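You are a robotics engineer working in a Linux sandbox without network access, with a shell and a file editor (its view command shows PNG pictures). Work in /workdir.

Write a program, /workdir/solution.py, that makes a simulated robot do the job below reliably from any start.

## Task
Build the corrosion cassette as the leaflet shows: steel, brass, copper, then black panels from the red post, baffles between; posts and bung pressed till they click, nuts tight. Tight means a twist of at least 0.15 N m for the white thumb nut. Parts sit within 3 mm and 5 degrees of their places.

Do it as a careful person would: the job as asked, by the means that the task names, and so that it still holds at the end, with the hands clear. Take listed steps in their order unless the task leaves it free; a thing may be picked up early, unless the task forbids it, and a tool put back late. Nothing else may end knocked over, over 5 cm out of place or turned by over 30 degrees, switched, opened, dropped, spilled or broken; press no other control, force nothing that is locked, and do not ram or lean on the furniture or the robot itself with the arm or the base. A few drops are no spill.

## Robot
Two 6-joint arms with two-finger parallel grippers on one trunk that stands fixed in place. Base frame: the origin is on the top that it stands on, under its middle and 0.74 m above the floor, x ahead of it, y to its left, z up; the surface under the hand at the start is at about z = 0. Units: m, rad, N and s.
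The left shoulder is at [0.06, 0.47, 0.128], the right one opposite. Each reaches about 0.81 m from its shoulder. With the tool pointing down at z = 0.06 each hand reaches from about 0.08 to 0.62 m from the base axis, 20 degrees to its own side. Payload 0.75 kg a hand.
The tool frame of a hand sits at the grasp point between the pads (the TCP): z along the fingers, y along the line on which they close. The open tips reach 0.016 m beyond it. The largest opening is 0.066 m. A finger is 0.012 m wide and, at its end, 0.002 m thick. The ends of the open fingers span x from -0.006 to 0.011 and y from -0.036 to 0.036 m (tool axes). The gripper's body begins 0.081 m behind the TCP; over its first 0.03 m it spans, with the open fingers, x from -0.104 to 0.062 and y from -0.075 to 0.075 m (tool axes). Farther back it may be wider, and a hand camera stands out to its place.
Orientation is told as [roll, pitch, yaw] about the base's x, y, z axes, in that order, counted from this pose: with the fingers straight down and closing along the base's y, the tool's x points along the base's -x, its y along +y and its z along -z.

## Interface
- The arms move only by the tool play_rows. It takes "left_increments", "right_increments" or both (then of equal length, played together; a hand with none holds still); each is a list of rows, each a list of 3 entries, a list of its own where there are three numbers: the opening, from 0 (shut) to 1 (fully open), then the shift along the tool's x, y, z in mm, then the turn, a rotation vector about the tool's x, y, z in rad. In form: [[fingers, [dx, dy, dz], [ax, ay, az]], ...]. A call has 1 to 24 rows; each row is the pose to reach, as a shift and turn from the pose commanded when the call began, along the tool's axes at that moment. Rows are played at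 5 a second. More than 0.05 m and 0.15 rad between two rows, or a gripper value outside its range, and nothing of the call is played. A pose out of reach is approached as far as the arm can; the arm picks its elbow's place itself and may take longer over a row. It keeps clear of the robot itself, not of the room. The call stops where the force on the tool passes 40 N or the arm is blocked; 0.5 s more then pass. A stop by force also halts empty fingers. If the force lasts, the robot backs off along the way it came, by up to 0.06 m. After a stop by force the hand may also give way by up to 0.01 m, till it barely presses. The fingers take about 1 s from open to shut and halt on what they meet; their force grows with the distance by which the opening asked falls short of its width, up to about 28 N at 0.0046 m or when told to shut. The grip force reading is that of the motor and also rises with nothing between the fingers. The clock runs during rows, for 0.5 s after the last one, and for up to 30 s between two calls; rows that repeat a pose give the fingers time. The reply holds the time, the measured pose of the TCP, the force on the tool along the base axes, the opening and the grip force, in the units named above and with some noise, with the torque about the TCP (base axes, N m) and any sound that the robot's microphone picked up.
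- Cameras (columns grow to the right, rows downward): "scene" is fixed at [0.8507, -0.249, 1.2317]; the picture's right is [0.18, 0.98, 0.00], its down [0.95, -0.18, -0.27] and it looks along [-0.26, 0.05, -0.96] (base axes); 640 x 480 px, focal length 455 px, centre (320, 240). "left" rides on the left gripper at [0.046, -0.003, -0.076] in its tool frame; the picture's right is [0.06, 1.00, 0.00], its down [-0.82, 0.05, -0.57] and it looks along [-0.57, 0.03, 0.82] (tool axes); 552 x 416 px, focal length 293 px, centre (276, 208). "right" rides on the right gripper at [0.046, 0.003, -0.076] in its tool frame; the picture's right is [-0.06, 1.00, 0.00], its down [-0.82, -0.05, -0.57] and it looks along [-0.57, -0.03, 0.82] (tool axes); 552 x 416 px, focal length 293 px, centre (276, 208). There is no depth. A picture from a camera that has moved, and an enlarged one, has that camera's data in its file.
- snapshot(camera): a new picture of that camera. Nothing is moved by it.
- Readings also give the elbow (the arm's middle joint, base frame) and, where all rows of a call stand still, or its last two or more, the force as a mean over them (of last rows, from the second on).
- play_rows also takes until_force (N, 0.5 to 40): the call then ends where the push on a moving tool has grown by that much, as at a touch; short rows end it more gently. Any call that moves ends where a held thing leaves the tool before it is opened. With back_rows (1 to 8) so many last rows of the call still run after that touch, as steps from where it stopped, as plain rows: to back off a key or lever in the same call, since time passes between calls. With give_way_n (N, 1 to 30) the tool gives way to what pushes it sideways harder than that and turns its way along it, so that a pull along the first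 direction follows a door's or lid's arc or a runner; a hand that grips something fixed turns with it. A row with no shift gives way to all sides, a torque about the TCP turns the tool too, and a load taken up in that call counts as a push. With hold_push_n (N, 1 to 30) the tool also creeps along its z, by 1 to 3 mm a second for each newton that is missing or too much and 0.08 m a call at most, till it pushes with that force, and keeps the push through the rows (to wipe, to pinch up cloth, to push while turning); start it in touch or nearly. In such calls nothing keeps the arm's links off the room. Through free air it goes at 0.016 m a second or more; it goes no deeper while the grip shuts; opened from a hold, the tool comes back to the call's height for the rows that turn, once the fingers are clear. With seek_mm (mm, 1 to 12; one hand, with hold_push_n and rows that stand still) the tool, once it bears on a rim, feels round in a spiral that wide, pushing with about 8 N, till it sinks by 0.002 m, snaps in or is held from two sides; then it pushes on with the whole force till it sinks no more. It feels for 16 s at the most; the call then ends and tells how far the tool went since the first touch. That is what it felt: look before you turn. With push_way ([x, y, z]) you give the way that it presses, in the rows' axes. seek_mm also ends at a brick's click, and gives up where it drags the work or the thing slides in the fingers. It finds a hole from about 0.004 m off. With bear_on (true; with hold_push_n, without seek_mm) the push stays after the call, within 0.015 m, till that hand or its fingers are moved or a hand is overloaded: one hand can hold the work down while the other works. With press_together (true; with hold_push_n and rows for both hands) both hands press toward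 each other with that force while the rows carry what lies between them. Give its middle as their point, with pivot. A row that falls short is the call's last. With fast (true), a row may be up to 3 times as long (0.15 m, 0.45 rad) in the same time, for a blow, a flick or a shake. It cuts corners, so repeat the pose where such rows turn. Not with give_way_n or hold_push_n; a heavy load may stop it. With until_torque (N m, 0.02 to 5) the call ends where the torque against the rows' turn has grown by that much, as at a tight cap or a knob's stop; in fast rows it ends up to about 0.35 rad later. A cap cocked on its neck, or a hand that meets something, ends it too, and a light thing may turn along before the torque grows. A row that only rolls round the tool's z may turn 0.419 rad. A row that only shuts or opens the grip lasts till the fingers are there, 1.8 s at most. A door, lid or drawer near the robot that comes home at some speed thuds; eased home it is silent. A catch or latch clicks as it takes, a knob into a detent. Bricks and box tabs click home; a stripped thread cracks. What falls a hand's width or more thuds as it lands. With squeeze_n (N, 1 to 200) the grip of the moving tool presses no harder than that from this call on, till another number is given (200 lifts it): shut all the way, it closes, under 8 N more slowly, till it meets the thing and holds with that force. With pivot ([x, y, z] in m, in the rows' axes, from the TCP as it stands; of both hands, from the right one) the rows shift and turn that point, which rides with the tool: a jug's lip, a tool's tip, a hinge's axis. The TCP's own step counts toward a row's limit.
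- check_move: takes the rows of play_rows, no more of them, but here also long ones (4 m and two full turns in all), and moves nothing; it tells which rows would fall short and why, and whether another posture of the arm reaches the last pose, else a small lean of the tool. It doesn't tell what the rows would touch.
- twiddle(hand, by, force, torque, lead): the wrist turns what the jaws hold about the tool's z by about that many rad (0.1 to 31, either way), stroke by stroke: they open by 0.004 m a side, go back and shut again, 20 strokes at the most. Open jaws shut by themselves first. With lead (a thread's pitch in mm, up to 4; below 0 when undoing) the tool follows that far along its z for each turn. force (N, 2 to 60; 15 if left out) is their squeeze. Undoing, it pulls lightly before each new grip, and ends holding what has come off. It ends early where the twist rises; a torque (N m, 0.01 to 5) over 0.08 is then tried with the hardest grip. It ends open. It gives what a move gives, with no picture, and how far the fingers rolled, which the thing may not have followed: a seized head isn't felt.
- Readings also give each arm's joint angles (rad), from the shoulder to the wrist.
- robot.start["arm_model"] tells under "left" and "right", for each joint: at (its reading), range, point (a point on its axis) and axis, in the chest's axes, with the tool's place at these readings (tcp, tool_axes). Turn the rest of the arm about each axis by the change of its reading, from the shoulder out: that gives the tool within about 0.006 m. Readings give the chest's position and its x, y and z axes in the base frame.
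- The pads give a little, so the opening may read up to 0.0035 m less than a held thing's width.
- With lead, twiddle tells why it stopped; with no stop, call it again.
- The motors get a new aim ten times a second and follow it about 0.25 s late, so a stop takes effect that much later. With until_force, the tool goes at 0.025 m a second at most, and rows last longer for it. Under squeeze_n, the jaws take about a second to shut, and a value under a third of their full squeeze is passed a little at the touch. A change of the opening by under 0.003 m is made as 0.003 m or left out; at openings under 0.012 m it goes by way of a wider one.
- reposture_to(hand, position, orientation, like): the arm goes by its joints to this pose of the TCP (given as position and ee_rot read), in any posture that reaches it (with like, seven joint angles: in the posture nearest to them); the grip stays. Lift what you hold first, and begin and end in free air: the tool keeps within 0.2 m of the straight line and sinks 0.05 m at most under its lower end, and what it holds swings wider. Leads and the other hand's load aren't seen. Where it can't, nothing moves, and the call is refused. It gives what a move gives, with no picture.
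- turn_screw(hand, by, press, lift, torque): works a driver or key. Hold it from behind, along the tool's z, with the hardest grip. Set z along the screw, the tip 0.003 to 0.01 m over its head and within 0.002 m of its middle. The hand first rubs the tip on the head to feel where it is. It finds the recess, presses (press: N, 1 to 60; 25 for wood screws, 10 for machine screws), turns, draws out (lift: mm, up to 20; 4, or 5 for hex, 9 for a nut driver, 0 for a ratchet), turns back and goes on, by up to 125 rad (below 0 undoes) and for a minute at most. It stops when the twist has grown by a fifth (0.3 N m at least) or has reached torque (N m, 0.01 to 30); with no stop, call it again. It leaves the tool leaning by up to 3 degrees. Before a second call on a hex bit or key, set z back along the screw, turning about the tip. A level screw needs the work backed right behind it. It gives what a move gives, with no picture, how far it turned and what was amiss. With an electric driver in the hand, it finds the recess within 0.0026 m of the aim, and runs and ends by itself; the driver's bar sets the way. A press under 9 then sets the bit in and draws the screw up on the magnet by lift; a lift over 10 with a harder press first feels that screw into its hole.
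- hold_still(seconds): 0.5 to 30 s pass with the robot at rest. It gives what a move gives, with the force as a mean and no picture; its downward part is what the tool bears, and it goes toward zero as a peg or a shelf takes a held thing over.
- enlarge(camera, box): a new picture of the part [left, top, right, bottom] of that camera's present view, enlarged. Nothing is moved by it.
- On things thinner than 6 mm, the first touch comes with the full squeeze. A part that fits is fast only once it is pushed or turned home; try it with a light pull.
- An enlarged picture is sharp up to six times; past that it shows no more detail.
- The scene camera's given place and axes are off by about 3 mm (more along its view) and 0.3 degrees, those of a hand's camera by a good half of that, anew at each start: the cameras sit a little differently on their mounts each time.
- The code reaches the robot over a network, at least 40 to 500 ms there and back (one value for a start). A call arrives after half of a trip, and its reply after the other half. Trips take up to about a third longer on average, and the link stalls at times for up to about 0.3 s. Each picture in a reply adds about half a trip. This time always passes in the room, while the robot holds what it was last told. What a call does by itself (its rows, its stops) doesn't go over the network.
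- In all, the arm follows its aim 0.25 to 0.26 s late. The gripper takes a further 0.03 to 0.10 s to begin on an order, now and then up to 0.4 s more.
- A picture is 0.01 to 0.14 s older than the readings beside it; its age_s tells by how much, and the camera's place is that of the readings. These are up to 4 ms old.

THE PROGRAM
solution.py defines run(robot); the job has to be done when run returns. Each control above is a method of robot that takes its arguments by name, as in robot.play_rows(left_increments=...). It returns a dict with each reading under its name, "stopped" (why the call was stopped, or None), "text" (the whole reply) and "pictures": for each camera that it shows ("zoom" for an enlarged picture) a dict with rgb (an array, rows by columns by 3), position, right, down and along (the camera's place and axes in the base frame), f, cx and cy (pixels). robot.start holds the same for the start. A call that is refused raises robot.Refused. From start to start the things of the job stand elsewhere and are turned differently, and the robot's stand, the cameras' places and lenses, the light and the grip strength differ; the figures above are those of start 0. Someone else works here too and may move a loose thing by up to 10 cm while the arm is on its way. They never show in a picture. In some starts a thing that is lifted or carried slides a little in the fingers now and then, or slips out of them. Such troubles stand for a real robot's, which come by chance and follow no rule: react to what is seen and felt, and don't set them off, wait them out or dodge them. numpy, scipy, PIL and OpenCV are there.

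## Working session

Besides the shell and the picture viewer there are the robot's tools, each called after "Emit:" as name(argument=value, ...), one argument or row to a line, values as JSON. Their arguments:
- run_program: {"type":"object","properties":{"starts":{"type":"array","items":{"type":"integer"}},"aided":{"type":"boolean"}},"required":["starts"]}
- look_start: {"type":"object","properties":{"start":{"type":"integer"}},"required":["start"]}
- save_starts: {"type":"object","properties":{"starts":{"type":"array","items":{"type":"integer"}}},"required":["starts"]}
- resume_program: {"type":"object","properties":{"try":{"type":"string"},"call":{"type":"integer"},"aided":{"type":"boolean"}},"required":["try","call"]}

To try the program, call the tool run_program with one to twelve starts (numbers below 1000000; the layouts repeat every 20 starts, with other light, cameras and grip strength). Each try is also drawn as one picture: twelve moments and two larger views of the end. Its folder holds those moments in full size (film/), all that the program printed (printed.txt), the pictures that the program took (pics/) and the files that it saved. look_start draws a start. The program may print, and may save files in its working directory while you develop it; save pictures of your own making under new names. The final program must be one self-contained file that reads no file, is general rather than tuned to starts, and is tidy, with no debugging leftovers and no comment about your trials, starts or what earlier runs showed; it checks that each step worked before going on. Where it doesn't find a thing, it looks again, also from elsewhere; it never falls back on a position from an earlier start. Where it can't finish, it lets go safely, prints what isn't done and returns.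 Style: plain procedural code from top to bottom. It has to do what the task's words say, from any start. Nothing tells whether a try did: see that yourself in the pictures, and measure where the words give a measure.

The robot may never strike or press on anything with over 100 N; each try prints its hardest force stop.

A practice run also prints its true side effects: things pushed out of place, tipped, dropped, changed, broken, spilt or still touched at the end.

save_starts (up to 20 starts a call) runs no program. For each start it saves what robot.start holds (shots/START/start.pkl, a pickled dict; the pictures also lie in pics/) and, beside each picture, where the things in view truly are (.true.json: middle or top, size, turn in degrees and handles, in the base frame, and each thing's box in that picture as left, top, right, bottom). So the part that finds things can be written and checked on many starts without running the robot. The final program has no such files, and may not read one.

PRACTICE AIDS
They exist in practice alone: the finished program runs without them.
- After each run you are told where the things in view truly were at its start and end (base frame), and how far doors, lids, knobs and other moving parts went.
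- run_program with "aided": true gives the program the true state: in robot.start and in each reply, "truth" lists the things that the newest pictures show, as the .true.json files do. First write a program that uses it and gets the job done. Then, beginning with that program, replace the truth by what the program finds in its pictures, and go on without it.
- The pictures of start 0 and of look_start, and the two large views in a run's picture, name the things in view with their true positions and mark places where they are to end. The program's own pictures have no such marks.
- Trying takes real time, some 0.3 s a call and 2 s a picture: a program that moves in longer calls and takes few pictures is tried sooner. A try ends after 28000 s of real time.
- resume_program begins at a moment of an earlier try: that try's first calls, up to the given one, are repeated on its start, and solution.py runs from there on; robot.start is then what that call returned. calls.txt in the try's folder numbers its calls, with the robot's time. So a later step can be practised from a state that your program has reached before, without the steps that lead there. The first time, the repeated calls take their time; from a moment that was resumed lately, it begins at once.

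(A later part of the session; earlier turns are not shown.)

```bash
cd /workdir/dev; cat p0_geom.py p1_shapes.py p2_parts.py | head -260
```

```text
import cv2
import numpy as np
from scipy.ndimage import distance_transform_edt
from scipy.optimize import linear_sum_assignment
from scipy.spatial import ConvexHull, cKDTree
from scipy.spatial.transform import Rotation

MM = 0.001
X, Y, Z = np.eye(3)
DOWN = np.diag([-1.0, 1.0, -1.0])
RANDOM = np.random.default_rng(0)


# ---------------------------------------------------------------- frames

def unit(v):
    v = np.asarray(v, float)
    return v / np.maximum(np.linalg.norm(v, axis=-1, keepdims=True), 1e-12)


def rot(vector):
    return Rotation.from_rotvec(vector).as_matrix()


def turn(axis, degrees):
    return rot(unit(axis) * np.radians(degrees))


def rotvec(R):
    return Rotation.from_matrix(R).as_rotvec()


def frame(R=np.eye(3), p=(0, 0, 0)):
    T = np.zeros(np.broadcast_shapes(np.shape(R)[:-2], np.shape(p)[:-1]) + (4, 4))
    T[..., :3, :3], T[..., :3, 3], T[..., 3, 3] = R, p, 1
    return T


def shift(x, y, z):
    """A frame shifted by so many millimetres."""
    return frame(p=np.array([x, y, z]) * MM)


def moved(T, d):
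    return frame(T[..., :3, :3], T[..., :3, 3] + d)


def inv(T):
    back = np.swapaxes(T[..., :3, :3], -1, -2)
    return frame(back, -(back @ T[..., :3, 3:])[..., 0])


def apply(T, points):
    """Points carried by one frame, or by each of a stack of frames."""
    if T.ndim == 2:
        return np.asarray(points) @ T[:3, :3].T + T[:3, 3]
    return points @ np.swapaxes(T[..., :3, :3], -1, -2) + T[..., None, :3, 3]


def adjoint(T):
    """Takes a small step in the axes of T to a motion of the whole room."""
    R = T[:3, :3]
    return np.block([[R, np.cross(np.eye(3), T[:3, 3]) @ R], [np.zeros((3, 3)), R]])


def step_of(T):
    return np.r_[T[:3, 3], rotvec(T[:3, :3])]


def frame_of(step):
    return frame(rot(step[3:]), step[:3])


def between(A, B, s):
    return A @ frame_of(s * step_of(inv(A) @ B))


def angle(a, b):
    return np.degrees(np.arccos(np.clip(unit(a) @ unit(b), -1, 1)))


def swing(a, b):
    """The shortest rotation that takes direction a to direction b."""
    return turn(np.cross(a, b), angle(a, b))


def heading(v):
    return np.degrees(np.arctan2(v[1], v[0]))


# ---------------------------------------------------------------- shapes (given in millimetres)

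def solid(corners, lined=True):
    """A convex body: its corners, its face planes and its sharp edges."""
    corners = np.array(corners, float) * MM
    planes = ConvexHull(corners).equations
    planes = planes[np.unique(np.round(planes, 6) + 0.0, axis=0, return_index=True)[1]]
    on = np.abs(corners @ planes[:, :3].T + planes[:, 3]) < 1e-7
    lines = []
    for i in range(len(corners) if lined else 0):
        for j in range(i):
            faces = planes[on[i] & on[j], :3]
            if len(faces) == 2:
                lines.append((corners[i], corners[j]))
    return dict(corners=corners, planes=planes, lines=lines)


def box(x0, x1, y0, y1, z0, z1, lined=True):
    return solid([(x, y, z) for x in (x0, x1) for y in (y0, y1) for z in (z0, z1)], lined)


def ring_points(radius, z, x=0.0, y=0.0, n=16):
    a = np.arange(n) * 2 * np.pi / n
    return np.c_[x + radius * np.cos(a), y + radius * np.sin(a), np.full(n, float(z))]


def circle(radius, z, x=0.0, y=0.0):
    return outline(ring_points(radius, z, x, y, 8 * max(4, round(radius))))


def outline(corners):
    corners = np.array(corners, float) * MM
    return list(zip(corners, np.roll(corners, -1, 0)))


def square(half, z, x=0.0, y=0.0):
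    return outline([(x + a * half, y + b * half, z) for a, b in ((1, 1), (1, -1), (-1, -1), (-1, 1))])


def rod(radius, z0, z1, x=0.0, y=0.0):
    """An upright cylinder; its side lines depend on where it is seen from."""
    body = solid(np.r_[ring_points(radius, z0, x, y), ring_points(radius, z1, x, y)], False)
    body["lines"] = circle(radius, z0, x, y) + circle(radius, z1, x, y)
    body["rod"] = np.array([radius, z0, z1, x, y]) * MM
    return body


def shape(solids, marks=()):
    """A rigid thing: solids that hide what is behind them, and points along its true edges."""
    planes = np.zeros((len(solids), max(len(s["planes"]) for s in solids), 4))
    planes[:, :, 3] = -1
    for k, s in enumerate(solids):
        planes[k, :len(s["planes"])] = s["planes"]
    lines = [line for s in solids for line in s["lines"]]
    points, ways, marked = [np.zeros((0, 3))], [np.zeros((0, 3))], [np.zeros(0, bool)]
    for k, (a, b) in enumerate(lines + list(marks)):
        n = max(1, round(np.linalg.norm(b - a) / MM))
        points.append(a + np.outer((np.arange(n) + 0.5) / n, b - a))
        ways.append(np.tile(unit(b - a), (n, 1)))
        marked.append(np.full(n, k >= len(lines)))
    points, ways, marked = np.concatenate(points), np.concatenate(ways), np.concatenate(marked)
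    u = unit(np.cross(ways, [0.31, 0.53, 0.79]))
    filled = np.zeros(len(points))
    for a in np.arange(24) * np.pi / 12:
        probe = points + 0.2 * MM * (np.cos(a) * u + np.sin(a) * np.cross(ways, u))
        filled += ((planes[:, :, :3] @ probe.T + planes[:, :, 3:]) < 0).all(1).any(0)
    keep = marked | ((np.abs(filled - 12) > 1) & (filled < 22))
    bounds = np.array([[s["corners"].min(0), s["corners"].max(0)] for s in solids])
    return dict(solids=solids, planes=planes, points=points[keep], ways=ways[keep], bounds=bounds,
                corners=np.concatenate([s["corners"] for s in solids]), rods=[s["rod"] for s in solids if "rod" in s])


def skin(form, spacing):
    """Points spread over the surface of a shape, about so many millimetres apart."""
    points = []
    for body in form["solids"]:
        for a, b, c in body["corners"][ConvexHull(body["corners"]).simplices]:
            n = int(2 * max(np.linalg.norm(b - a), np.linalg.norm(c - a), np.linalg.norm(c - b)) / (spacing * MM)) + 1
            i, j = np.triu_indices(n + 1)
            points.append(a + np.outer(i, b - a) / n + np.outer(j - i, c - a) / n)
    points = np.concatenate([form["corners"]] + points)
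    return points[np.sort(np.unique(np.floor(points / (spacing * MM) + 0.37), axis=0, return_index=True)[1])]


def gap_to(form, points):
    """About how far points are from a shape; below zero they are inside."""
    points = points.astype(np.float32)
    return np.min([(points @ body["planes"][:, :3].T.astype(np.float32) + body["planes"][:, 3].astype(np.float32)).max(-1)
                   for body in form["solids"]], 0)


# ---------------------------------------------------------------- the kit

def tooth(x0, x1, y0, y1, z0, z1):
    outline_xz = ((x0, z0), (x1, z0), (x1, z1 - 3), (x1 - 2, z1), (x0 + 2, z1), (x0, z1 - 3))
    return solid([(x, y, z) for y in (y0, y1) for x, z in outline_xz])


def comb(slots, end, y0, y1, z0, z1):
    sides = [-end] + [x + side * 1.9 for x in slots for side in (-1, 1)] + [end]
    return [tooth(a, b, y0, y1, z0, z1) for a, b in zip(sides[::2], sides[1::2])]


def tag_holder(x, y, z):
    profile = ((1.9, 0), (6.2, 0), (6.2, 10.7), (4.1, 13.7), (3.9, 13.7), (1.9, 10.7))
    walls = [solid([(x + end, y + side * b, z + c) for end in (-21, 21) for b, c in profile]) for side in (-1, 1)]
    return walls + [box(x + a, x + a + 3, y - 6.4, y + 6.4, z, z + 13.7) for a in (-24, 21)]


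def fingertip(side):
    body = solid([(x, side * y, z) for x, y, z in (
        (7.5, 0.05, 16.6), (-1.7, 0, 15.3), (7.5, 2.05, 16.6), (-1.7, 2, 15.3),
        (16.1, 17.45, -23.4), (16.1, 3.65, -23.4), (-16.3, 3.95, -23.4), (-16.3, 16.15, -23.4))])
    return shape([dict(body, lines=[(a, b) for a, b in body["lines"] if max(a[2], b[2]) > 0])])


SLOTS = range(-100, 101, 20)
RACK_SLOTS = [(x, y) for y in (75, 0, -75) for x in (-63, -21, 21, 63)]
CUPS = ((-120.6, 52), (-58.6, 52))

BASE = shape(
    [box(-170, 170, -64, 64, 0, 18)] + tag_holder(70, -52, 18)
    + [rod(3, 18, 30.6, x, y) for x in (-119, 119) for y in (-24, 24)],
    [line for x in (-148, 148) for line in circle(16.85, 18, x) + circle(10, 18, x) + square(5.6, 18, x)]
    + circle(11.85, 18, -80, -48) + circle(7, 18, -80, -48))
RAIL = shape(
    [box(-127, -111, -7, 7, 0, 22), box(111, 127, -7, 7, 0, 22), box(-111, 111, -2, 7, 0, 8),
     solid([(x, y, z) for x in (-111, 111) for y, z in ((-7, 0), (-7, 22), (-4, 22), (-2, 19.7), (-2, 0))])]
    + comb(SLOTS, 111, -2, 7, 8, 21.9), circle(4.4, 22, -119) + circle(4.4, 22, 119))
PANEL = shape([box(-1.5, 1.5, -25, 25, 0, 60)])
TAG = shape([box(-20, 20, -1.5, 1.5, 0, 42)])
POST = shape([box(-5, 5, -5, 5, -13, 0), rod(9, 0, 69), rod(4, 69, 94.5)])
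KEEPER = shape([box(-160, 160, -10, 10, 0, 12)], circle(5.4, 12, -148) + circle(5.4, 12, 148))
NUT = shape([rod(9, 0, 8), rod(13.7, 8, 20), rod(12.75, 19, 21)], circle(4.25, 21.05))
BUNG = shape([rod(4, -9, -7), rod(5, -8, 0), rod(9, 0, 15), rod(8, 14, 16)])
RACK = shape([box(-94.4, 94.4, -135, 194, 0, 6)] + tag_holder(30, 152, 6)
             + [t for y in (-75, 0, 75) for t in comb((-63, -21, 21, 63), 75, y - 18, y + 18, 6, 20.2)])
BOARD = shape([box(-160.3, 169, -104.4, 84.6, 0, 6), rod(8.5, 6, 20, 123, 52)] + [rod(11.5, 6, 20, x, y) for x, y in CUPS])
SHEET = frame(turn(Y, -30))
LEAFLET = shape([solid(apply(SHEET, [(x, y, z) for x in (-3, 0) for y in (-210, 210) for z in (1, 298)])),
                 box(-150, -5, -210, 210, 0, 2, False)])

FINGER_SECTIONS = ((16, -1.7, 7.5, 0, 2.1), (-35.5, -22.5, 21.5, 6, 25.5), (-56, -27, 26, 8, 27))
FINGERS = [shape([solid([(x, side * y, z) for z, x0, x1, y0, y1 in FINGER_SECTIONS for x in (x0, x1) for y in (y0, y1)]),
                  box(-19, 18, side * 8, side * 27.5, -77, -56)]) for side in (-1, 1)]
FINGERTIPS = [fingertip(side) for side in (-1, 1)]
GRIPPER = shape([box(-20, 18, -75, 75, -101, -77), box(-20, -6, -75, 75, -77, -71), box(-40, 28, -23, 23, -137, -86),
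                 box(18, 44, -5, 5, -93, -84),
                 solid([(x, y, z) for y in (-11, 11) for x, z in ((40, -84), (53, -75), (62, -87), (49, -96))]),
                 solid([(x, y, z) for y in (-24, 24) for x, z in ((-104, -94), (-117, -117), (-76, -138), (-66, -113))]),
                 box(-76, -40, -15, 15, -136, -113), box(-30, 30, -30, 30, -215, -137)])
LINKS = [shape([box(-28, 28, -35, 35, -25, length + 25)]) for length in (306, 300)]
FOOT = shape([rod(110, 0, 15), rod(75, 15, 90)])
```

```bash
cd /workdir/dev; cat x7.py e9.py go.py mk.sh plans.py lg.sh; cat _plans.py; ./lg.sh 027 | wc -l
```

```text
# ---- harness: emulated slips and moved fixtures
CUR=dict(k=None,tries=0,slipped=set(),faked=set(),plan=None)
_take7=take
def take(hand,name,*how):
    k=CUR['k'];fake=CUR['plan']['fake'].get(k)
    if fake in('rack','board') and k not in CUR['faked']: corrupt(fake)
    _take7(hand,name,*how)
    if ARM[hand]['holds']==name and k in CUR['plan']['slips'] and k not in CUR['slipped']:
        CUR['slipped'].add(k);CUR['part']=name;node=NODES[name];r=np.random.default_rng(len(LOG))
        play(hand,line_to(hand,moved(where(hand)@frame(turn(Y,r.uniform(-12,12))),r.uniform(-3,3,3)*MM*[1,1,0]-4*MM*Z)))
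        ARM[hand]['holds']=None;set_fingers(hand,node['width']+4*MM);attach(name,None);node['known']=False
        say('EMULATED SLIP',name);raise Trouble('emulated slip')
    if ARM[hand]['holds']==name and k+.5 in CUR['plan']['slips'] and k not in CUR['slipped']:
        CUR['slipped'].add(k);CUR['part']=name;CUR['soon']=hand
_play7=play
def play(hand,path,*a,**k):
    if CUR.get('soon')==hand and len(path)>6:
        CUR['soon']=None;name=ARM[hand]['holds'];node=NODES[name]
        _play7(hand,path[:int(len(path)*np.random.default_rng(len(LOG)).uniform(.3,.8))+1],*a,**k)
        ARM[hand]['holds']=None;set_fingers(hand,node['width']+4*MM);attach(name,None);node['known']=False
        say('EMULATED SLIP in travel',name,np.round(where(name)[:3,3]*1e3));raise Trouble('emulated slip in travel')
    return _play7(hand,path,*a,**k)
_pl7=parts_left
def parts_left(colour=None,kind=None):
    r=_pl7(colour,kind)
    return [CUR['part']] if kind and CUR.get('part') in r else r
def corrupt(name):
    CUR['faked'].add(CUR['k']);r=np.random.default_rng(len(LOG));T=NODES[name]['T'];d=turn(Z,r.uniform(0,360))@X*r.uniform(.03,.06)
    NODES[name]['T']=moved(T@frame(turn(Z,r.uniform(-12,12))),d);say('FAKED MOVE',name,d*1e3)
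_do7=do_step
def do_step(colour,kind,goal):
    k=[i for i,s in enumerate(ALL) if np.allclose(s[2],goal)][0]
    CUR['tries']=CUR['tries']+1 if CUR['k']==k else 0;CUR['k']=k
    if CUR['tries']>3:
        say('SKIP',k);print('skip',k)
        for n in parts_left():
            if not is_known(n) or n==CUR.get('part'): NODES[n]['done']=True
        return
    _do7(colour,kind,goal)
_run7=run
def run(robot):
    global steps
    key=min(PLANS,key=lambda p:np.linalg.norm(np.subtract(p,robot.start['left_position'])));CUR['plan']=PLANS[key]
    steps=lambda:[ALL[k] for k in CUR['plan']['todo']]
    _run7(robot)


def brief(x):
    if isinstance(x,np.ndarray): return ''
    if isinstance(x,(float,np.floating)): return round(float(x),4)
    return x if isinstance(x,(str,int,bool,range,type(None),np.bool_)) else ''
def wrap(fn,after=None):
    f=globals()[fn]
    def g(*a,**k):
        say('>',fn,*[brief(x) for x in a])
        try: r=f(*a,**k)
        except Trouble as e:
            if not getattr(e,'said',0): say('TROUBLE',e);e.said=1;print(len(LOG),'trouble:',e)
            raise
        except Exception as e:
            if not getattr(e,'said',0): say('ERROR',traceback.format_exc()[-700:]);e.said=1;print(len(LOG),'error:',repr(e))
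            raise
        if after: say('<',fn,brief(r),*after(r,*a))
        return r
    globals()[fn]=g
def offs(n,g):
    o,t=offset_of(n,g);return np.round(o*1e3,1),round(t,1)
def tilt(h): return f'tilt {angle(where(h)[:3,2],-Z):.0f} bend {joints(h)[2]:.2f}'
wrap('close_in',lambda r,h,n,g,w:(tilt(h),'w',ARM[h]['width']*1e3,np.round(step_of(inv(where(h))@where(n)@g)[:3]*1e3,1)))
wrap('hand_over');wrap('set_down');wrap('screw_down');wrap('find_loose',lambda r,n,v:(np.round(where(n)[:3,3]*1e3),np.round(where(n)[:3,2],2)))
wrap('lower',lambda r,n,g,a:(*offs(n,g),tilt(NODES[n]['parent'])))
wrap('insert',lambda r,n,g:offs(n,g));wrap('push_home',lambda r,n,f:offs(n,NODES[n]['place']))
wrap('bear_down',lambda r,h,p,f:(LINK['clicks'],));wrap('twist_taken',lambda r,*a:())
wrap('rule_out_lookalikes',lambda r,n,v:(np.round(where(n)[:3,3]*1e3),np.round(where(n)[:3,2],2),round(heading(where(n)[:3,0]))))
def pose(T): return np.round(T[:3,3]*1e3),np.round(T[:3,2],2),np.round(T[:3,0],2)
wrap('take',lambda r,h,n,*a:(tilt(h),np.round(NODES[n]['T'][:3,3]*1e3,1)));wrap('draw_back');wrap('find_roll',lambda r,n,v:pose(where(n)))
wrap('search_round',lambda r,n,v,p:(np.round(p.mean(0)*1e3),r[0],*pose(r[1]),[(round(f[0],2),f[1]) for f in FITS[:4]]))
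wrap('find_fallen',lambda r,n,v:(is_known(n),*pose(where(n))));wrap('let_go_safely');wrap('set_fixture',lambda r,n,*a:pose(where(n)) if n in NODES else ())
_bf=best_fallen
def best_fallen(name,views):
    r=_bf(name,views);LOG[-1]['fallen']=dict(name=name,T=r[1],score=r[0],eye=views[0]['T']);return r
_bs=best_stroke
def best_stroke(s):
    r=_bs(s);say('stroke',r[0],round(angle(r[1][:3,2],-Z)),r[2],r[3]);return r
_sw=sweep
def sweep(hand,name,grip,first,last,*a,**k):
    r=_sw(hand,name,grip,first,last,*a,**k)
    if last<first: say('  sweep',first,last,LINK['reply'][hand+'_wrist_torque'][2],round(NODES[name]['T'][2,3]*1e3-99,1))
    return r
_do=do_step
def do_step(colour,kind,goal):
    k=[i for i,s in enumerate(ALL) if np.allclose(s[2],goal)][0]
    say('STEP',k,colour,kind,'t',LINK['reply']['time_s'],'real',round(time.time()-T0));snap_state(f'b{k}_{len(LOG)}');save_txt()
    _do(colour,kind,goal)
_again=take_stock_again
def take_stock_again():
    snap_state(f'm_{len(LOG)}');_again()
def save_txt(): open('log.txt','w').write('\n'.join(TXT)+'\n')
wrap('do_step');wrap('take_stock_again')
ALL=steps()
if TODO: steps=lambda:[ALL[k] for k in TODO]
if STATE:
    begin=restore
    take_stock=(lambda:take_stock_again()) if MISHAP else lambda:None
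_run=run
def run(robot):
    try: _run(robot)
    except Exception: print(traceback.format_exc()[-900:]);say(traceback.format_exc())
    finally:
        say('time',time.time()-T0)
        try:
            for k in range(3): picture_of('scene',apply(where('base'),patch((-170+k*110,-50+k*110),(-64,64),(0,120))))
        finally: save()
# usage: go.py 'TODO expr' [run state] [extra files]  -> builds ../solution.py ; prints the call to resume from
import sys,glob,pickle,base64,zlib,os
a=sys.argv[1:];todo=a.pop(0);extra=[x for x in a if x.endswith('.py')] or ['e9.py'];a=[x for x in a if not x.endswith('.py')];st=None
if a:
    f=sorted(glob.glob(f'/workdir/runs/{a[0]}*/{a[1]}*.pkl'))[0];b=open(f,'rb').read();st=base64.b64encode(zlib.compress(b)).decode()
    print('resume try',f.split('/')[3],'call',pickle.loads(b)['n'])
open('/workdir/dev/_cfg.py','w').write(f'\nSTATE={st!r}\nTODO={todo}\nMISHAP={bool(a) and a[1][0]=="m"}\n')
os.system('/workdir/dev/mk.sh _cfg.py dbg.py '+' '.join(extra))
#!/bin/bash
# usage: mk.sh extra files...  -> ../solution.py
cd /workdir/dev; cat $(ls p[0-9]*.py) "$@" > ../solution.py; python3 -m pyflakes ../solution.py 2>/dev/null | head; python3 -c "import ast;ast.parse(open('../solution.py').read())"
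# usage: plans.py "{start:(todo,slips,fake)}" -> _plans.py
import sys,pickle
P=eval(sys.argv[1]);out={}
for s,(t,sl,f) in P.items():
    out[tuple(pickle.load(open(f'/workdir/shots/{s}/start.pkl','rb'))['left_position'])]=dict(todo=t,slips=sl,fake=f)
open('/workdir/dev/_plans.py','w').write(f'\nPLANS={out!r}\n')
#!/bin/bash
# condensed log: lg.sh RUN [from] [to]
awk -v a=${2:-0} -v b=${3:-99999} '{n=substr($1,2)+0; if(n>=a&&n<=b) print}' /workdir/runs/$1*/log.txt | grep -vE '  fit |> (do_step|close_in|rule_out|lower|search_round|find_loose|set_fixture|draw_back|find_roll|bear_down|find_fallen)|< (take|rule_out)|  sweep' | sed -e 's/np.float64//g' -e 's/\.0,/,/g' -e 's/\.0\]/]/g' | cut -c1-${W:-190}

PLANS={(0.2879, 0.016, 0.2141): {'todo': [1, 2, 3, 4, 5, 6, 7, 9], 'slips': [3, 4.5, 5, 6, 7.5, 9], 'fake': {}}, (0.3305, 0.1219, 0.2151): {'todo': [1, 2, 3, 4, 6, 8, 9, 12], 'slips': [3, 4, 6.5, 8, 9.5, 12], 'fake': {}}, (0.3374, 0.1019, 0.2146): {'todo': [1, 2, 3, 5, 6, 9, 10, 13], 'slips': [1.5, 3, 5.5, 6, 9, 10, 13.5], 'fake': {}}, (0.3246, 0.1372, 0.2152): {'todo': [0, 14, 15, 16, 17, 19], 'slips': [0.5, 14.5, 15, 16.5, 17, 19.5], 'fake': {}}}
899
```

```bash
cd /workdir/dev; grep -h "< close_in True" ../runs/02[1-7]_*/log.txt | head -3; python3 - <<'E'
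import glob,re,collections
D=collections.defaultdict(list)
for f in sorted(glob.glob('/workdir/runs/02[1-7]_*/log.txt')):
    last=None
    for l in open(f):
        m=re.search(r'> close_in (\w+) (.*?)  ?([\d.]+)\s*$',l)
        if m: last=(m.group(2).strip().split()[0] if not 'post' in m.group(2) else 'post',round(float(m.group(3))*1e3,1))
        m=re.search(r'< close_in True.* w ([\d.]+)',l)
        if m and last: D[last].append(round(float(m.group(1)),1))
for k,v in sorted(D.items()): print(k,len(v),min(v),sorted(v)[-4:])
E
W=150 ./lg.sh 027_start6 | grep -n "TROUBLE\|STEP\|EMUL" | cut -c1-140 | head -70
```

```text
[58] < close_in True tilt 30 bend 0.69 w 24.1 [-0.1, -2.4, 0.4]
[79] < close_in True tilt 45 bend 0.91 w 16.6 [-0.4, -0.4, -0.1]
[471] < close_in True tilt 59 bend 1.46 w 16.6 [-0.1, -0.5, 0.4]
('bung', 20.0) 41 16.3 [23.8, 23.8, 23.9, 24.1]
('keeper', 20.0) 24 19.0 [19.2, 19.2, 19.4, 20.9]
('nut', 30.0) 22 25.8 [26.7, 26.8, 26.9, 26.9]
('panel', 0.0) 193 1.7 [2.3, 2.3, 4.9, 5.3]
('panel', 50.0) 2 49.0 [49.0, 49.0]
('panel', 60.0) 2 58.9 [58.9, 59.1]
('post', 20.0) 35 16.3 [16.7, 16.7, 16.8, 16.8]
('rail', 10.0) 52 13.2 [13.6, 13.6, 13.6, 13.7]
('tag', 0.0) 25 1.7 [1.9, 2.0, 2.0, 2.0]
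('tag', 40.0) 1 40.8 [40.8]
10:[45] STEP 1 blue rail t 105.0 real 106
16:[78] STEP 2 blue rail t 155.7 real 163
23:[113] STEP 3 steel panel t 206.8 real 231
26:[124] EMULATED SLIP panel 6
27:[124] TROUBLE emulated slip
34:[174] STEP 3 steel panel t 401.3 real 462
39:[184] TROUBLE the panel 6 has slipped out of the right hand
46:[226] STEP 3 steel panel t 581.6 real 655
78:[397] TROUBLE the panel 6 does not go into its place
82:[418] STEP 3 steel panel t 863.1 real 1079
103:[550] TROUBLE the right hand has missed the panel 6
114:[603] STEP 4 steel panel t 1210.0 real 1505
116:[606] TROUBLE the panel 9 is not where it was
120:[625] STEP 4 steel panel t 1250.6 real 1552
123:[635] EMULATED SLIP panel 9
124:[635] TROUBLE emulated slip
128:[654] STEP 4 steel panel t 1312.8 real 1614
185:[1107] TROUBLE the panel 9 does not get to its place
187:[1121] STEP 4 steel panel t 1883.5 real 2783
212:[1369] TROUBLE the panel 9 does not go into its place
215:[1382] STEP 6 brass panel t 2217.1 real 3360
218:[1385] TROUBLE the panel 1 is not where it was
222:[1405] STEP 6 brass panel t 2264.1 real 3410
224:[1408] TROUBLE the panel 1 is not where it was
228:[1427] STEP 6 brass panel t 2318.0 real 3464
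230:[1431] TROUBLE the panel 1 is not where it was
234:[1450] STEP 6 brass panel t 2385.2 real 3525
236:[1453] TROUBLE the panel 1 is not where it was
241:[1471] STEP 8 white panel t 2434.8 real 3576
243:[1474] TROUBLE the panel 2 is not where it was
247:[1492] STEP 8 white panel t 2488.3 real 3635
249:[1495] TROUBLE the panel 2 is not where it was
253:[1513] STEP 8 white panel t 2542.6 real 3691
255:[1516] TROUBLE the panel 2 is not where it was
259:[1536] STEP 8 white panel t 2598.7 real 3749
261:[1539] TROUBLE the panel 0 is not where it was
266:[1557] STEP 9 copper panel t 2654.2 real 3803
268:[1560] TROUBLE the panel 7 is not where it was
272:[1578] STEP 9 copper panel t 2708.3 real 3858
274:[1581] TROUBLE the panel 7 is not where it was
278:[1600] STEP 9 copper panel t 2765.8 real 3915
280:[1603] TROUBLE the panel 7 is not where it was
284:[1622] STEP 9 copper panel t 2818.1 real 3967
286:[1625] TROUBLE the panel 7 is not where it was
291:[1644] STEP 12 black panel t 2870.4 real 4023
293:[1647] TROUBLE the panel 10 is not where it was
297:[1667] STEP 12 black panel t 2929.0 real 4085
299:[1670] TROUBLE the panel 10 is not where it was
303:[1688] STEP 12 black panel t 2985.2 real 4141
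305:[1691] TROUBLE the panel 5 is not where it was
309:[1709] STEP 12 black panel t 3038.0 real 4199
312:[1723] EMULATED SLIP panel 5
313:[1723] TROUBLE emulated slip
```

```bash
cd /workdir/dev; W=170 ./lg.sh 027_start6 174 420 | head -60; awk '{n=substr($1,2)+0; if(n>=1369&&n<=1410) print}' ../runs/027_start6/log.txt | cut -c1-200 | head -60
```

```text
[174] < search_round  [415, -65, 39] 0.13 [351, 325, 23] [0.42, -0.84, 0.34] [-0.01, 0.38, 0.93] [((0.13), 12), ((0.11), 25), ((0.1), 21), ((0.09), 20)]
[174] < find_fallen None True [509, -278, 16] [-0.03, 0.76, 0.65] [0.02, 0.65, -0.76]
[174] STEP 3 steel panel t 401.3 real 462
[174] > take right panel 6  0.05 
[181] < close_in True tilt 20 bend 1.27 w 49.0 [-0.2, -0.6, 0.2]
[183] > insert panel 6 
[184] STOP stopped in row 6 (right hand): the held thing left the tool; the commanded pose is now the measured one
[184] TROUBLE the panel 6 has slipped out of the right hand
[184] > take_stock_again
[202] < search_round  [514, -260, 34] 0.52 [531, -238, 22] [0.65, 0.07, 0.76] [0.08, 0.99, -0.15] [((0.52), 4), ((-0.04), 15), ((-0.1), 1), ((-0.11), 7)]
[209] < search_round  [552, -240, 41] 0.07 [583, -215, 18] [-0.46, -0.26, 0.85] [-0.01, 0.96, 0.29] [((0.07), 10), ((0.04), 9), ((-0.08), 29), ((-0.1), 4)]
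[217] < search_round  [580, -223, 79] 0.08 [552, -256, 24] [-0.39, 0.45, 0.8] [0.19, 0.89, -0.41] [((0.08), 15), ((-0.04), 22), ((-0.08), 18), ((-0.09), 28)]
[226] < search_round  [420, -64, 44] 0.17 [356, 261, 27] [-0.12, 0.99, 0.01] [-0.01, 0.01, -1] [((0.17), 0), ((0.17), 4), ((0.14), 10), ((0.12), 13)]
[226] < find_fallen None True [531, -238, 22] [0.65, 0.07, 0.76] [0.08, 0.99, -0.15]
[226] STEP 3 steel panel t 581.6 real 655
[226] > take right panel 6  0.0 
[235] < close_in True tilt 16 bend 0.83 w 5.3 [-1.3, -0.5, 1.9]
[237] > insert panel 6 
[261] < lower True [1.5, 1.5, 6.9] 3.1 tilt 60 bend 1.49
[265]   STRAY from 0.78
[266] < insert None [3.1, -1.4, 4.5] 2.0
[266] > push_home panel 6 
[275] < bear_down None 0
[280] < push_home None [3.7, -3.7, 2.9] 2.0
[280] > take right panel 6  0.0 
[285]   STRAY from 0.69
[291] < close_in True tilt 17 bend 1.18 w 4.9 [0.6, 1.4, -0.8]
[293] > insert panel 6 
[297]   STRAY from 0.64
[298]   STRAY from 0.48
[305]   STRAY from 0.35
[306]   STRAY from 0.5
[315]   STRAY from 0.83
[318] < lower False [-1.6, -5.4, 18.1] 12.5 tilt 11 bend 1.11
[318] < insert None [-1.6, -5.4, 18.1] 12.5
[318] > insert panel 6 
[331] < lower False [0.7, -2, 22.8] 0.8 tilt 26 bend 1.47
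[336] < insert None [-0.5, -1, 19.7] 0.6
[336] > insert panel 6 
[347] < lower False [2.9, -2.1, 23.3] 1.5 tilt 27 bend 1.50
[355] < lower False [4, -1, 24.3] 0.9 tilt 27 bend 1.48
[364]   STRAY from 0.76
[367] < lower False [3.6, -1, 22.2] 2.3 tilt 27 bend 1.48
[376] < lower False [0.4, -1.7, 25.6] 1.8 tilt 26 bend 1.47
[389] < lower False [3.4, -2.9, 22.9] 1.3 tilt 26 bend 1.44
[397] < lower False [2.9, -1.9, 20.8] 0.8 tilt 25 bend 1.43
[397] TROUBLE the panel 6 does not go into its place
[397] > take_stock_again
[418] < search_round  [584, -238, 37] -0.02 [585, -234, 17] [-0.22, 0.06, 0.97] [0.01, 1, -0.06] [((-0.02), 2), ((-0.05), 6), ((-0.07), 1), ((-0.07), 4)]
[418] < find_fallen None False [581, -239, 6] [-0, 0.01, 1] [0.02, 1, -0.01]
[418] STEP 3 steel panel t 863.1 real 1079
[418] > insert panel 6 
[1369] < lower False [1.7, -0.0, 21.8] 0.6 tilt 50 bend 1.35
[1369] TROUBLE the panel 9 does not go into its place
[1369] > take_stock_again
[1369] > draw_back
[1382]   fit scene base True 0.82 350 [-0.1, -0.1, -0.2] [0.0, -0.0, 0.1]
[1382]   fit scene board True 0.85 350 [0.1, 0.1, 0.2] [-0.1, 0.0, 0.0]
[1382]   fit scene rack True 0.87 350 [-0.1, 0.1, -0.1] [-0.0, -0.0, -0.0]
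[1382]   fit scene panel 0 True 0.9 62 [-0.1, 0.0, 0.1] [-0.0, 0.1, -0.1]
[1382]   fit scene panel 1 True 0.9 69 [0.0, 0.0, -0.0] [0.0, -0.0, 0.0]
[1382]   fit scene panel 2 True 0.8 66 [-0.1, 0.0, 0.0] [0.1, 0.1, -0.1]
[1382]   fit scene panel 4 True 0.83 69 [-0.2, -0.1, 0.1] [-0.1, 0.1, -0.1]
[1382]   fit scene panel 5 True 0.75 63 [0.0, -0.1, -0.0] [-0.0, -0.0, -0.1]
[1382]   fit scene panel 7 True 0.84 71 [-0.0, -0.0, -0.0] [0.0, 0.0, -0.1]
[1382]   fit scene panel 8 True 0.72 77 [-0.2, -0.2, 0.1] [0.1, -0.2, 0.1]
[1382]   fit scene panel 10 True 0.91 75 [0.2, 0.0, -0.1] [-0.0, 0.2, -0.0]
[1382]   fit scene tag True 0.6 52 [0.1, 0.0, -0.0] [0.0, -0.0, -0.1]
[1382]   fit scene keeper True 0.92 350 [0.0, -0.1, -0.1] [0.0, -0.0, 0.0]
[1382]   fit scene red post True 0.93 120 [-0.0, 0.0, -0.0] [0.0, -0.0, -0.0]
[1382]   fit scene green post True 0.94 123 [-0.0, -0.0, 0.0] [-0.0, 0.0, 0.0]
[1382]   fit scene nut 1 True 0.87 135 [-0.0, 0.0, -0.0] [-0.0, 0.1, 0.0]
[1382]   fit scene nut 2 True 0.98 127 [0.0, 0.1, -0.0] [0.0, 0.1, -0.0]
[1382]   fit scene bung True 0.85 88 [0.1, -0.2, 0.0] [0.1, 0.0, 0.0]
[1382] SKIP 4
[1382] > do_step brass panel 
[1382] STEP 6 brass panel t 2217.1 real 3360
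[1382] > take right panel 1  0.0 
[1382] > close_in right panel 1  0.0
[1383] SOUND ['heard: thud']
[1384]   fit scene base True 0.83 350 [-0.1, -0.1, -0.1] [0.0, -0.0, 0.0]
[1384]   fit scene board True 0.87 350 [0.1, -0.1, 0.1] [-0.1, -0.0, -0.0]
[1384]   fit scene rack True 0.83 350 [0.0, 0.0, -0.0] [-0.0, -0.0, 0.0]
[1385]   fit right rack True 0.97 296 [-0.0, 0.2, -0.6] [-0.0, 0.1, 0.1]
[1385] TROUBLE the panel 1 is not where it was
[1385] > take_stock_again
[1385] > draw_back
[1396]   fit scene base True 0.81 350 [-0.1, 0.1, -0.1] [0.0, -0.0, 0.0]
[1396]   fit scene board True 0.86 350 [0.1, 0.1, 0.2] [-0.1, 0.0, 0.0]
[1396]   fit scene rack True 0.87 350 [-0.0, 0.1, -0.1] [-0.0, -0.0, -0.0]
[1396]   fit scene panel 0 True 0.88 66 [-0.2, -0.0, 0.1] [0.0, 0.1, -0.1]
[1396]   fit scene panel 2 True 0.8 68 [-0.1, 0.1, 0.1] [0.0, 0.1, -0.1]
[1396]   fit scene panel 4 True 0.85 69 [-0.1, -0.0, 0.1] [-0.0, 0.1, -0.1]
[1396]   fit scene panel 5 True 0.75 63 [0.0, -0.1, -0.1] [-0.0, -0.0, -0.0]
[1396]   fit scene panel 7 True 0.89 71 [-0.0, -0.0, -0.0] [0.1, 0.0, -0.1]
[1396]   fit scene panel 8 True 0.78 78 [-0.1, -0.1, 0.0] [0.0, -0.2, 0.1]
[1396]   fit scene panel 10 True 0.91 75 [0.2, 0.1, -0.1] [-0.0, 0.2, -0.0]
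[1396]   fit scene tag True 0.63 53 [0.0, 0.0, -0.0] [0.0, -0.0, -0.1]
[1396]   fit scene keeper True 0.93 350 [0.0, -0.1, -0.0] [0.0, -0.0, 0.0]
[1396]   fit scene red post True 0.93 120 [-0.0, 0.0, -0.0] [-0.0, -0.0, -0.0]
[1396]   fit scene green post True 0.92 124 [-0.1, -0.0, 0.0] [-0.0, 0.0, 0.0]
[1396]   fit scene nut 1 True 0.89 134 [-0.0, 0.0, -0.0] [-0.0, 0.1, 0.0]
[1396]   fit scene nut 2 True 0.98 128 [0.0, 0.1, -0.0] [0.0, 0.1, -0.0]
[1396]   fit scene bung True 0.86 88 [0.1, -0.2, 0.0] [0.1, 0.0, 0.0]
[1396] > find_fallen panel 1 
[1396] > search_round panel 1  
[1400]   fit left base True 0.7 350 [0.5, -0.4, 0.6] [-0.1, -0.1, 0.1]
[1400]   fit left rack True 0.79 350 [-0.0, 1.1, 0.5] [0.1, 0.2, -0.2]
[1403]   fit left base True 0.9 209 [-0.5, -1.5, -0.2] [0.0, 0.0, -0.1]
[1403]   fit left rack True 0.79 350 [0.6, 0.4, 0.4] [0.2, 0.0, 0.0]
[1405] < search_round  [434.0, -318.0, 48.0] 1.1 [432.0, -321.0, 5.0] [-0.02, 0.0, 1.0] [0.01, 1.0, -0.0] [(np.float64(1.1), 9), (np.float64(1.09), 14), (np.float64(1.08), 27), (np.float64(1.08), 1)]
[1405] < find_fallen None True [432.0, -321.0, 5.0] [-0.02, 0.0, 1.0] [0.01, 1.0, -0.0]
```

```bash
cd /workdir/dev; cat dbg.py; cat u.py | head -120
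```

```text
# ---- dev logging
import pickle, time, copy, traceback
FITS=[];LOG=[];TXT=[];T0=time.time()
def say(*a):
    TXT.append(f'[{len(LOG)}] '+' '.join(str(np.round(x,2).tolist()) if isinstance(x,(np.ndarray,float,np.floating)) else str(x) for x in a))
_call=call
def call(control,**a):
    r=_call(control,**a)
    e=dict(name=control,args=a,r={k:v for k,v in r.items() if k!='pictures'},n=len(LOG),last={k:v for k,v in LINK['reply'].items() if k not in('pictures','text','truth')},fits=[])
    e['pics']={k:{**p,'rgb':cv2.imencode('.jpg',p['rgb'][:,:,::-1],[1,93])[1]} for k,p in r.get('pictures',{}).items()} or None
    e['arm']={h:{k:copy.copy(ARM[h][k]) for k in('q','aim','lag','lead','opening','holds','width')} for h in HANDS}
    e['where']={k:where(k) for k in NODES if 'joints' not in k};e['known']=[k for k in NODES if NODES[k].get('known')]
    e['offsets']={h:NODES[h+' joints']['offsets'] for h in HANDS}
    LOG.append(e)
    if r.get('stopped'): say('STOP',r['stopped'])
    if 'heard' in r.get('text',''): say('SOUND',[l for l in r['text'].split('\n') if 'heard' in l])
    return r
_try_fit=try_fit
def try_fit(name,view,*a,**k):
    f=_try_fit(name,view,*a,**k)
    if LOG and LOG[-1]['pics']: LOG[-1]['fits'].append(dict(name=name,rel=inv(view['T'])@f['T'],share=f['share'],count=f['count'],step=f['step'],info=f['information']))
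    return f
_measure=measure;TAKEN=[];_believe=believe
def believe(found,*a):
    TAKEN.append(found);_believe(found,*a)
def measure(name,view,*a,**k):
    TAKEN.clear();n0=len(LOG[-1]['fits']);r=_measure(name,view,*a,**k)
    if LOG[-1]['fits'] and r is not None:
        f=TAKEN[0] if TAKEN else LOG[-1]['fits'][n0]
        if TAKEN and f['share']!=LOG[-1]['fits'][n0]['share']: say('  STRAY from',LOG[-1]['fits'][n0]['share'])
        LOG[-1]['fits'][n0:]=[g for g in LOG[-1]['fits'][n0:] if g['share']==f['share']][:1]
        say('  fit',view['camera'],name,r,f['share'],f['count'],np.round(f['step'][:3]*1e3,1),np.round(np.degrees(f['step'][3:]),1))
    return r
def save():
    open('log.txt','w').write('\n'.join(TXT)+'\n');pickle.dump(dict(log=LOG,start=LINK['robot'].start if not STATE else None),open('log.pkl','wb'))
def snap_state(name='state'):
    keep=lambda d:{k:v for k,v in d.items() if k not in('kind','form')}
    pickle.dump(dict(n=len(LOG),clutter=ROOM.get('clutter'),nodes={k:keep(v) for k,v in NODES.items()},P=BELIEF['P'],arm=ARM,reply={k:v for k,v in LINK['reply'].items() if k not in('pictures','truth')},first={k:dict({a:b for a,b in v.items() if a!='rgb'},shape=v['rgb'].shape) for k,v in LINK['first pictures'].items()}),open(name+'.pkl','wb'))
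def restore(robot):
    import base64,zlib
    S=pickle.loads(zlib.decompress(base64.b64decode(STATE)))
    LINK.update({'robot':robot,'first pictures':{k:dict(v,rgb=np.zeros(v['shape'],np.uint8)) for k,v in S['first'].items()},'reply':S['reply'],'clicks':0})
    NODES.clear();NODES.update(S['nodes']);BELIEF['P']=S['P'];ARM.update(S['arm']);ROOM['clutter']=S.get('clutter') or dict(T=np.eye(4),f=1,centre=np.zeros(2),mask=np.zeros((9,9),np.uint8))
    for n,v in NODES.items():
        w=n.split()
        if n in('base','rack','board','leaflet'): v['form']=dict(base=BASE,rack=RACK,board=BOARD,leaflet=LEAFLET)[n]
        elif 'colour' in v: v['kind']=KINDS[w[0]] if w[0] in KINDS else KINDS[w[-1]];v['form']=v['kind']['form']
    LOG.extend(dict(pics=None,name='old',n=k,fits=[]) for k in range(S['n']))
    call('hold_still',seconds=0.5);map_room()
import glob,pickle,types,sys
from PIL import Image
from scipy.optimize import least_squares
for _f in sorted(glob.glob('/workdir/dev/p[0-9]*.py')): exec(compile(open(_f).read(),_f,'exec'))
np.set_printoptions(linewidth=200,suppress=True,precision=2)
def load(run):
    f=sorted(glob.glob(f'/workdir/runs/{run}*/log.pkl'))[0]
    D=pickle.load(open(f,'rb'));begin(types.SimpleNamespace(start=D['start'])) if D['start'] else shot(int(f.split('start')[-1].split('/')[0].split('_')[0])%20);return D['log']
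def pic(e):
    p=dict(list(e['pics'].values())[0])
    if p['rgb'].ndim<3: p['rgb']=cv2.imdecode(p['rgb'],1)[:,:,::-1].copy()
    return p
def vw(e): return view_of(pic(e),e['where'][e['args']['camera']+' lens'])
def sheet(ims,name='a',cols=3,scale=1):
    ims=[cv2.resize(i,None,fx=scale,fy=scale,interpolation=cv2.INTER_AREA if scale<1 else cv2.INTER_CUBIC) if scale!=1 else i for i in ims]
    h=max(i.shape[0] for i in ims);w=max(i.shape[1] for i in ims)
    W=np.zeros((h*((len(ims)+cols-1)//cols),w*cols,3),np.uint8)
    for k,i in enumerate(ims):
        W[h*(k//cols):h*(k//cols)+i.shape[0],w*(k%cols):w*(k%cols)+i.shape[1]]=i
    Image.fromarray(W).save('/workdir/pics/'+name+'.png')
def overlay(view,things,screens=(),scale=1,col=(255,0,255),im=None):
    if im is None: im=cv2.resize(view['rgb'],None,fx=scale,fy=scale,interpolation=cv2.INTER_CUBIC).copy()
    pts,_=visible_edges(view,things,screens,4000)
    for u in project(view,pts):
        cv2.circle(im,tuple(np.rint((u+0.5)*scale-0.5).astype(int).tolist()),0 if scale<2 else 1,col,-1)
    return im
def label(im,t):
    im=np.ascontiguousarray(im);cv2.putText(im,str(t),(4,16),0,.5,(0,0,0),3);cv2.putText(im,str(t),(4,16),0,.5,(255,255,0),1);return im
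def plot(series,name='a',w=700,h=200,cols=2):
    ims=[]
    for title,ys in series:
        im=np.full((h,w,3),255,np.uint8);lo=min(np.min(y) for y in ys);hi=max(np.max(y) for y in ys)+1e-9
        for y,c in zip(ys,[(255,0,0),(0,0,255),(0,160,0),(0,0,0)]):
            P=np.c_[np.linspace(5,w-5,len(y)),h-5-(np.array(y)-lo)/(hi-lo)*(h-25)].astype(np.int32)
            cv2.polylines(im,[P],False,c,1,cv2.LINE_AA)
            for p in P: cv2.circle(im,tuple(p.tolist()),2,c,-1)
        cv2.putText(im,f'{title} [{lo:.1f},{hi:.1f}]',(5,14),0,.5,(0,0,0));cv2.rectangle(im,(0,0),(w-1,h-1),(0,0,0));ims.append(im)
    sheet(ims,name,cols)
def scatter(series,name='a',w=420,h=300,cols=3):
    ims=[]
    for title,x,y in series:
        im=np.full((h,w,3),255,np.uint8);x=np.array(x);y=np.array(y)
        for a,b in zip(x,y): cv2.circle(im,(int(5+(a-x.min())/(np.ptp(x)+1e-9)*(w-10)),int(h-5-(b-y.min())/(np.ptp(y)+1e-9)*(h-25))),2,(200,0,0),-1)
        cv2.putText(im,f'{title} x[{x.min():.1f},{x.max():.1f}] y[{y.min():.1f},{y.max():.1f}]',(5,14),0,.45,(0,0,0));cv2.rectangle(im,(0,0),(w-1,h-1),(0,0,0));ims.append(im)
    sheet(ims,name,cols)
def shot(i): 
    s=pickle.load(open(f'/workdir/shots/{i}/start.pkl','rb'));begin(types.SimpleNamespace(start=s));return s
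def surv(i):
    D=pickle.load(open(sorted(glob.glob(f'/workdir/runs/*_start{i}/survey.pkl'))[-1],'rb'))
    begin(types.SimpleNamespace(start=D['start']));take_readings(D['last'])
    v=dict(rgb=cv2.imdecode(D['rgb'],1)[:,:,::-1].copy(),f=D['f'],centre=D['centre'],T=D['T'],camera='scene',creep=np.eye(4));balance(v);return v
def area(v,w=900):
    c=crop(v,WORK_AREA)['rgb'];return cv2.resize(c,None,fx=w/c.shape[1],fy=w/c.shape[1],interpolation=cv2.INTER_AREA)
DEBUG=True;FITS=[]
def form_of(n):
    w=n.split()
    return dict(base=BASE,rack=RACK,board=BOARD,leaflet=LEAFLET).get(n) or (KINDS[w[0]] if w[0] in KINDS else KINDS[w[-1]])['form']
def show(L,ids,cols=3,scale=1,prior=False,name='a'):
    ims=[]
    for k in ids:
        e=L[k];v=vw(e);v['T']=np.eye(4);im=v['rgb'].copy()
        for f in e['fits']:
            if f['name'] in HANDS: continue
            if prior: im=overlay(v,[(form_of(f['name']),f['rel']@inv(frame_of(f['step'])))],col=(0,255,255),im=im)
            im=overlay(v,[(form_of(f['name']),f['rel'])],im=im)
        if scale!=1: im=cv2.resize(im,None,fx=scale,fy=scale,interpolation=cv2.INTER_AREA)
        ims.append(label(im,f"{k} {e['args']['camera']} "+' '.join(f"{f['name']}:{f['share']:.2f}" for f in e['fits'][:3])))
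    sheet(ims,name,cols)
def pics_in(L,a=0,b=10**9): return [e['n'] for e in L if e['pics'] and e['name'] in('snapshot','enlarge') and a<=e['n']<=b]
def at_call(run,state,L=None,k=None):
    """belief of a saved state, with the frames and arms as they were at call k"""
    S=pickle.load(open(sorted(glob.glob(f'/workdir/runs/{run}*/{state}*.pkl'))[0],'rb'))
    NODES.clear();NODES.update(S['nodes']);BELIEF['P']=S['P'];ARM.update(S['arm'])
    for n,v in NODES.items():
        if n in('base','rack','board','leaflet'): v['form']=form_of(n)
        elif 'colour' in v: w=n.split();v['kind']=KINDS[w[0]] if w[0] in KINDS else KINDS[w[-1]];v['form']=v['kind']['form']
    if k:
        e=L[k]
        for h in HANDS: ARM[h].update(e['arm'][h]);NODES[h+' joints']['offsets']=e['offsets'][h]
        for h in HANDS:
            if ARM[h]['holds']: NODES[ARM[h]['holds']]['parent']=h
        for n in e['where']:
            if n not in HANDS and 'lens' not in n: NODES[n]['T']=inv(where(NODES[n]['parent']))@e['where'][n]
    map_room()
```

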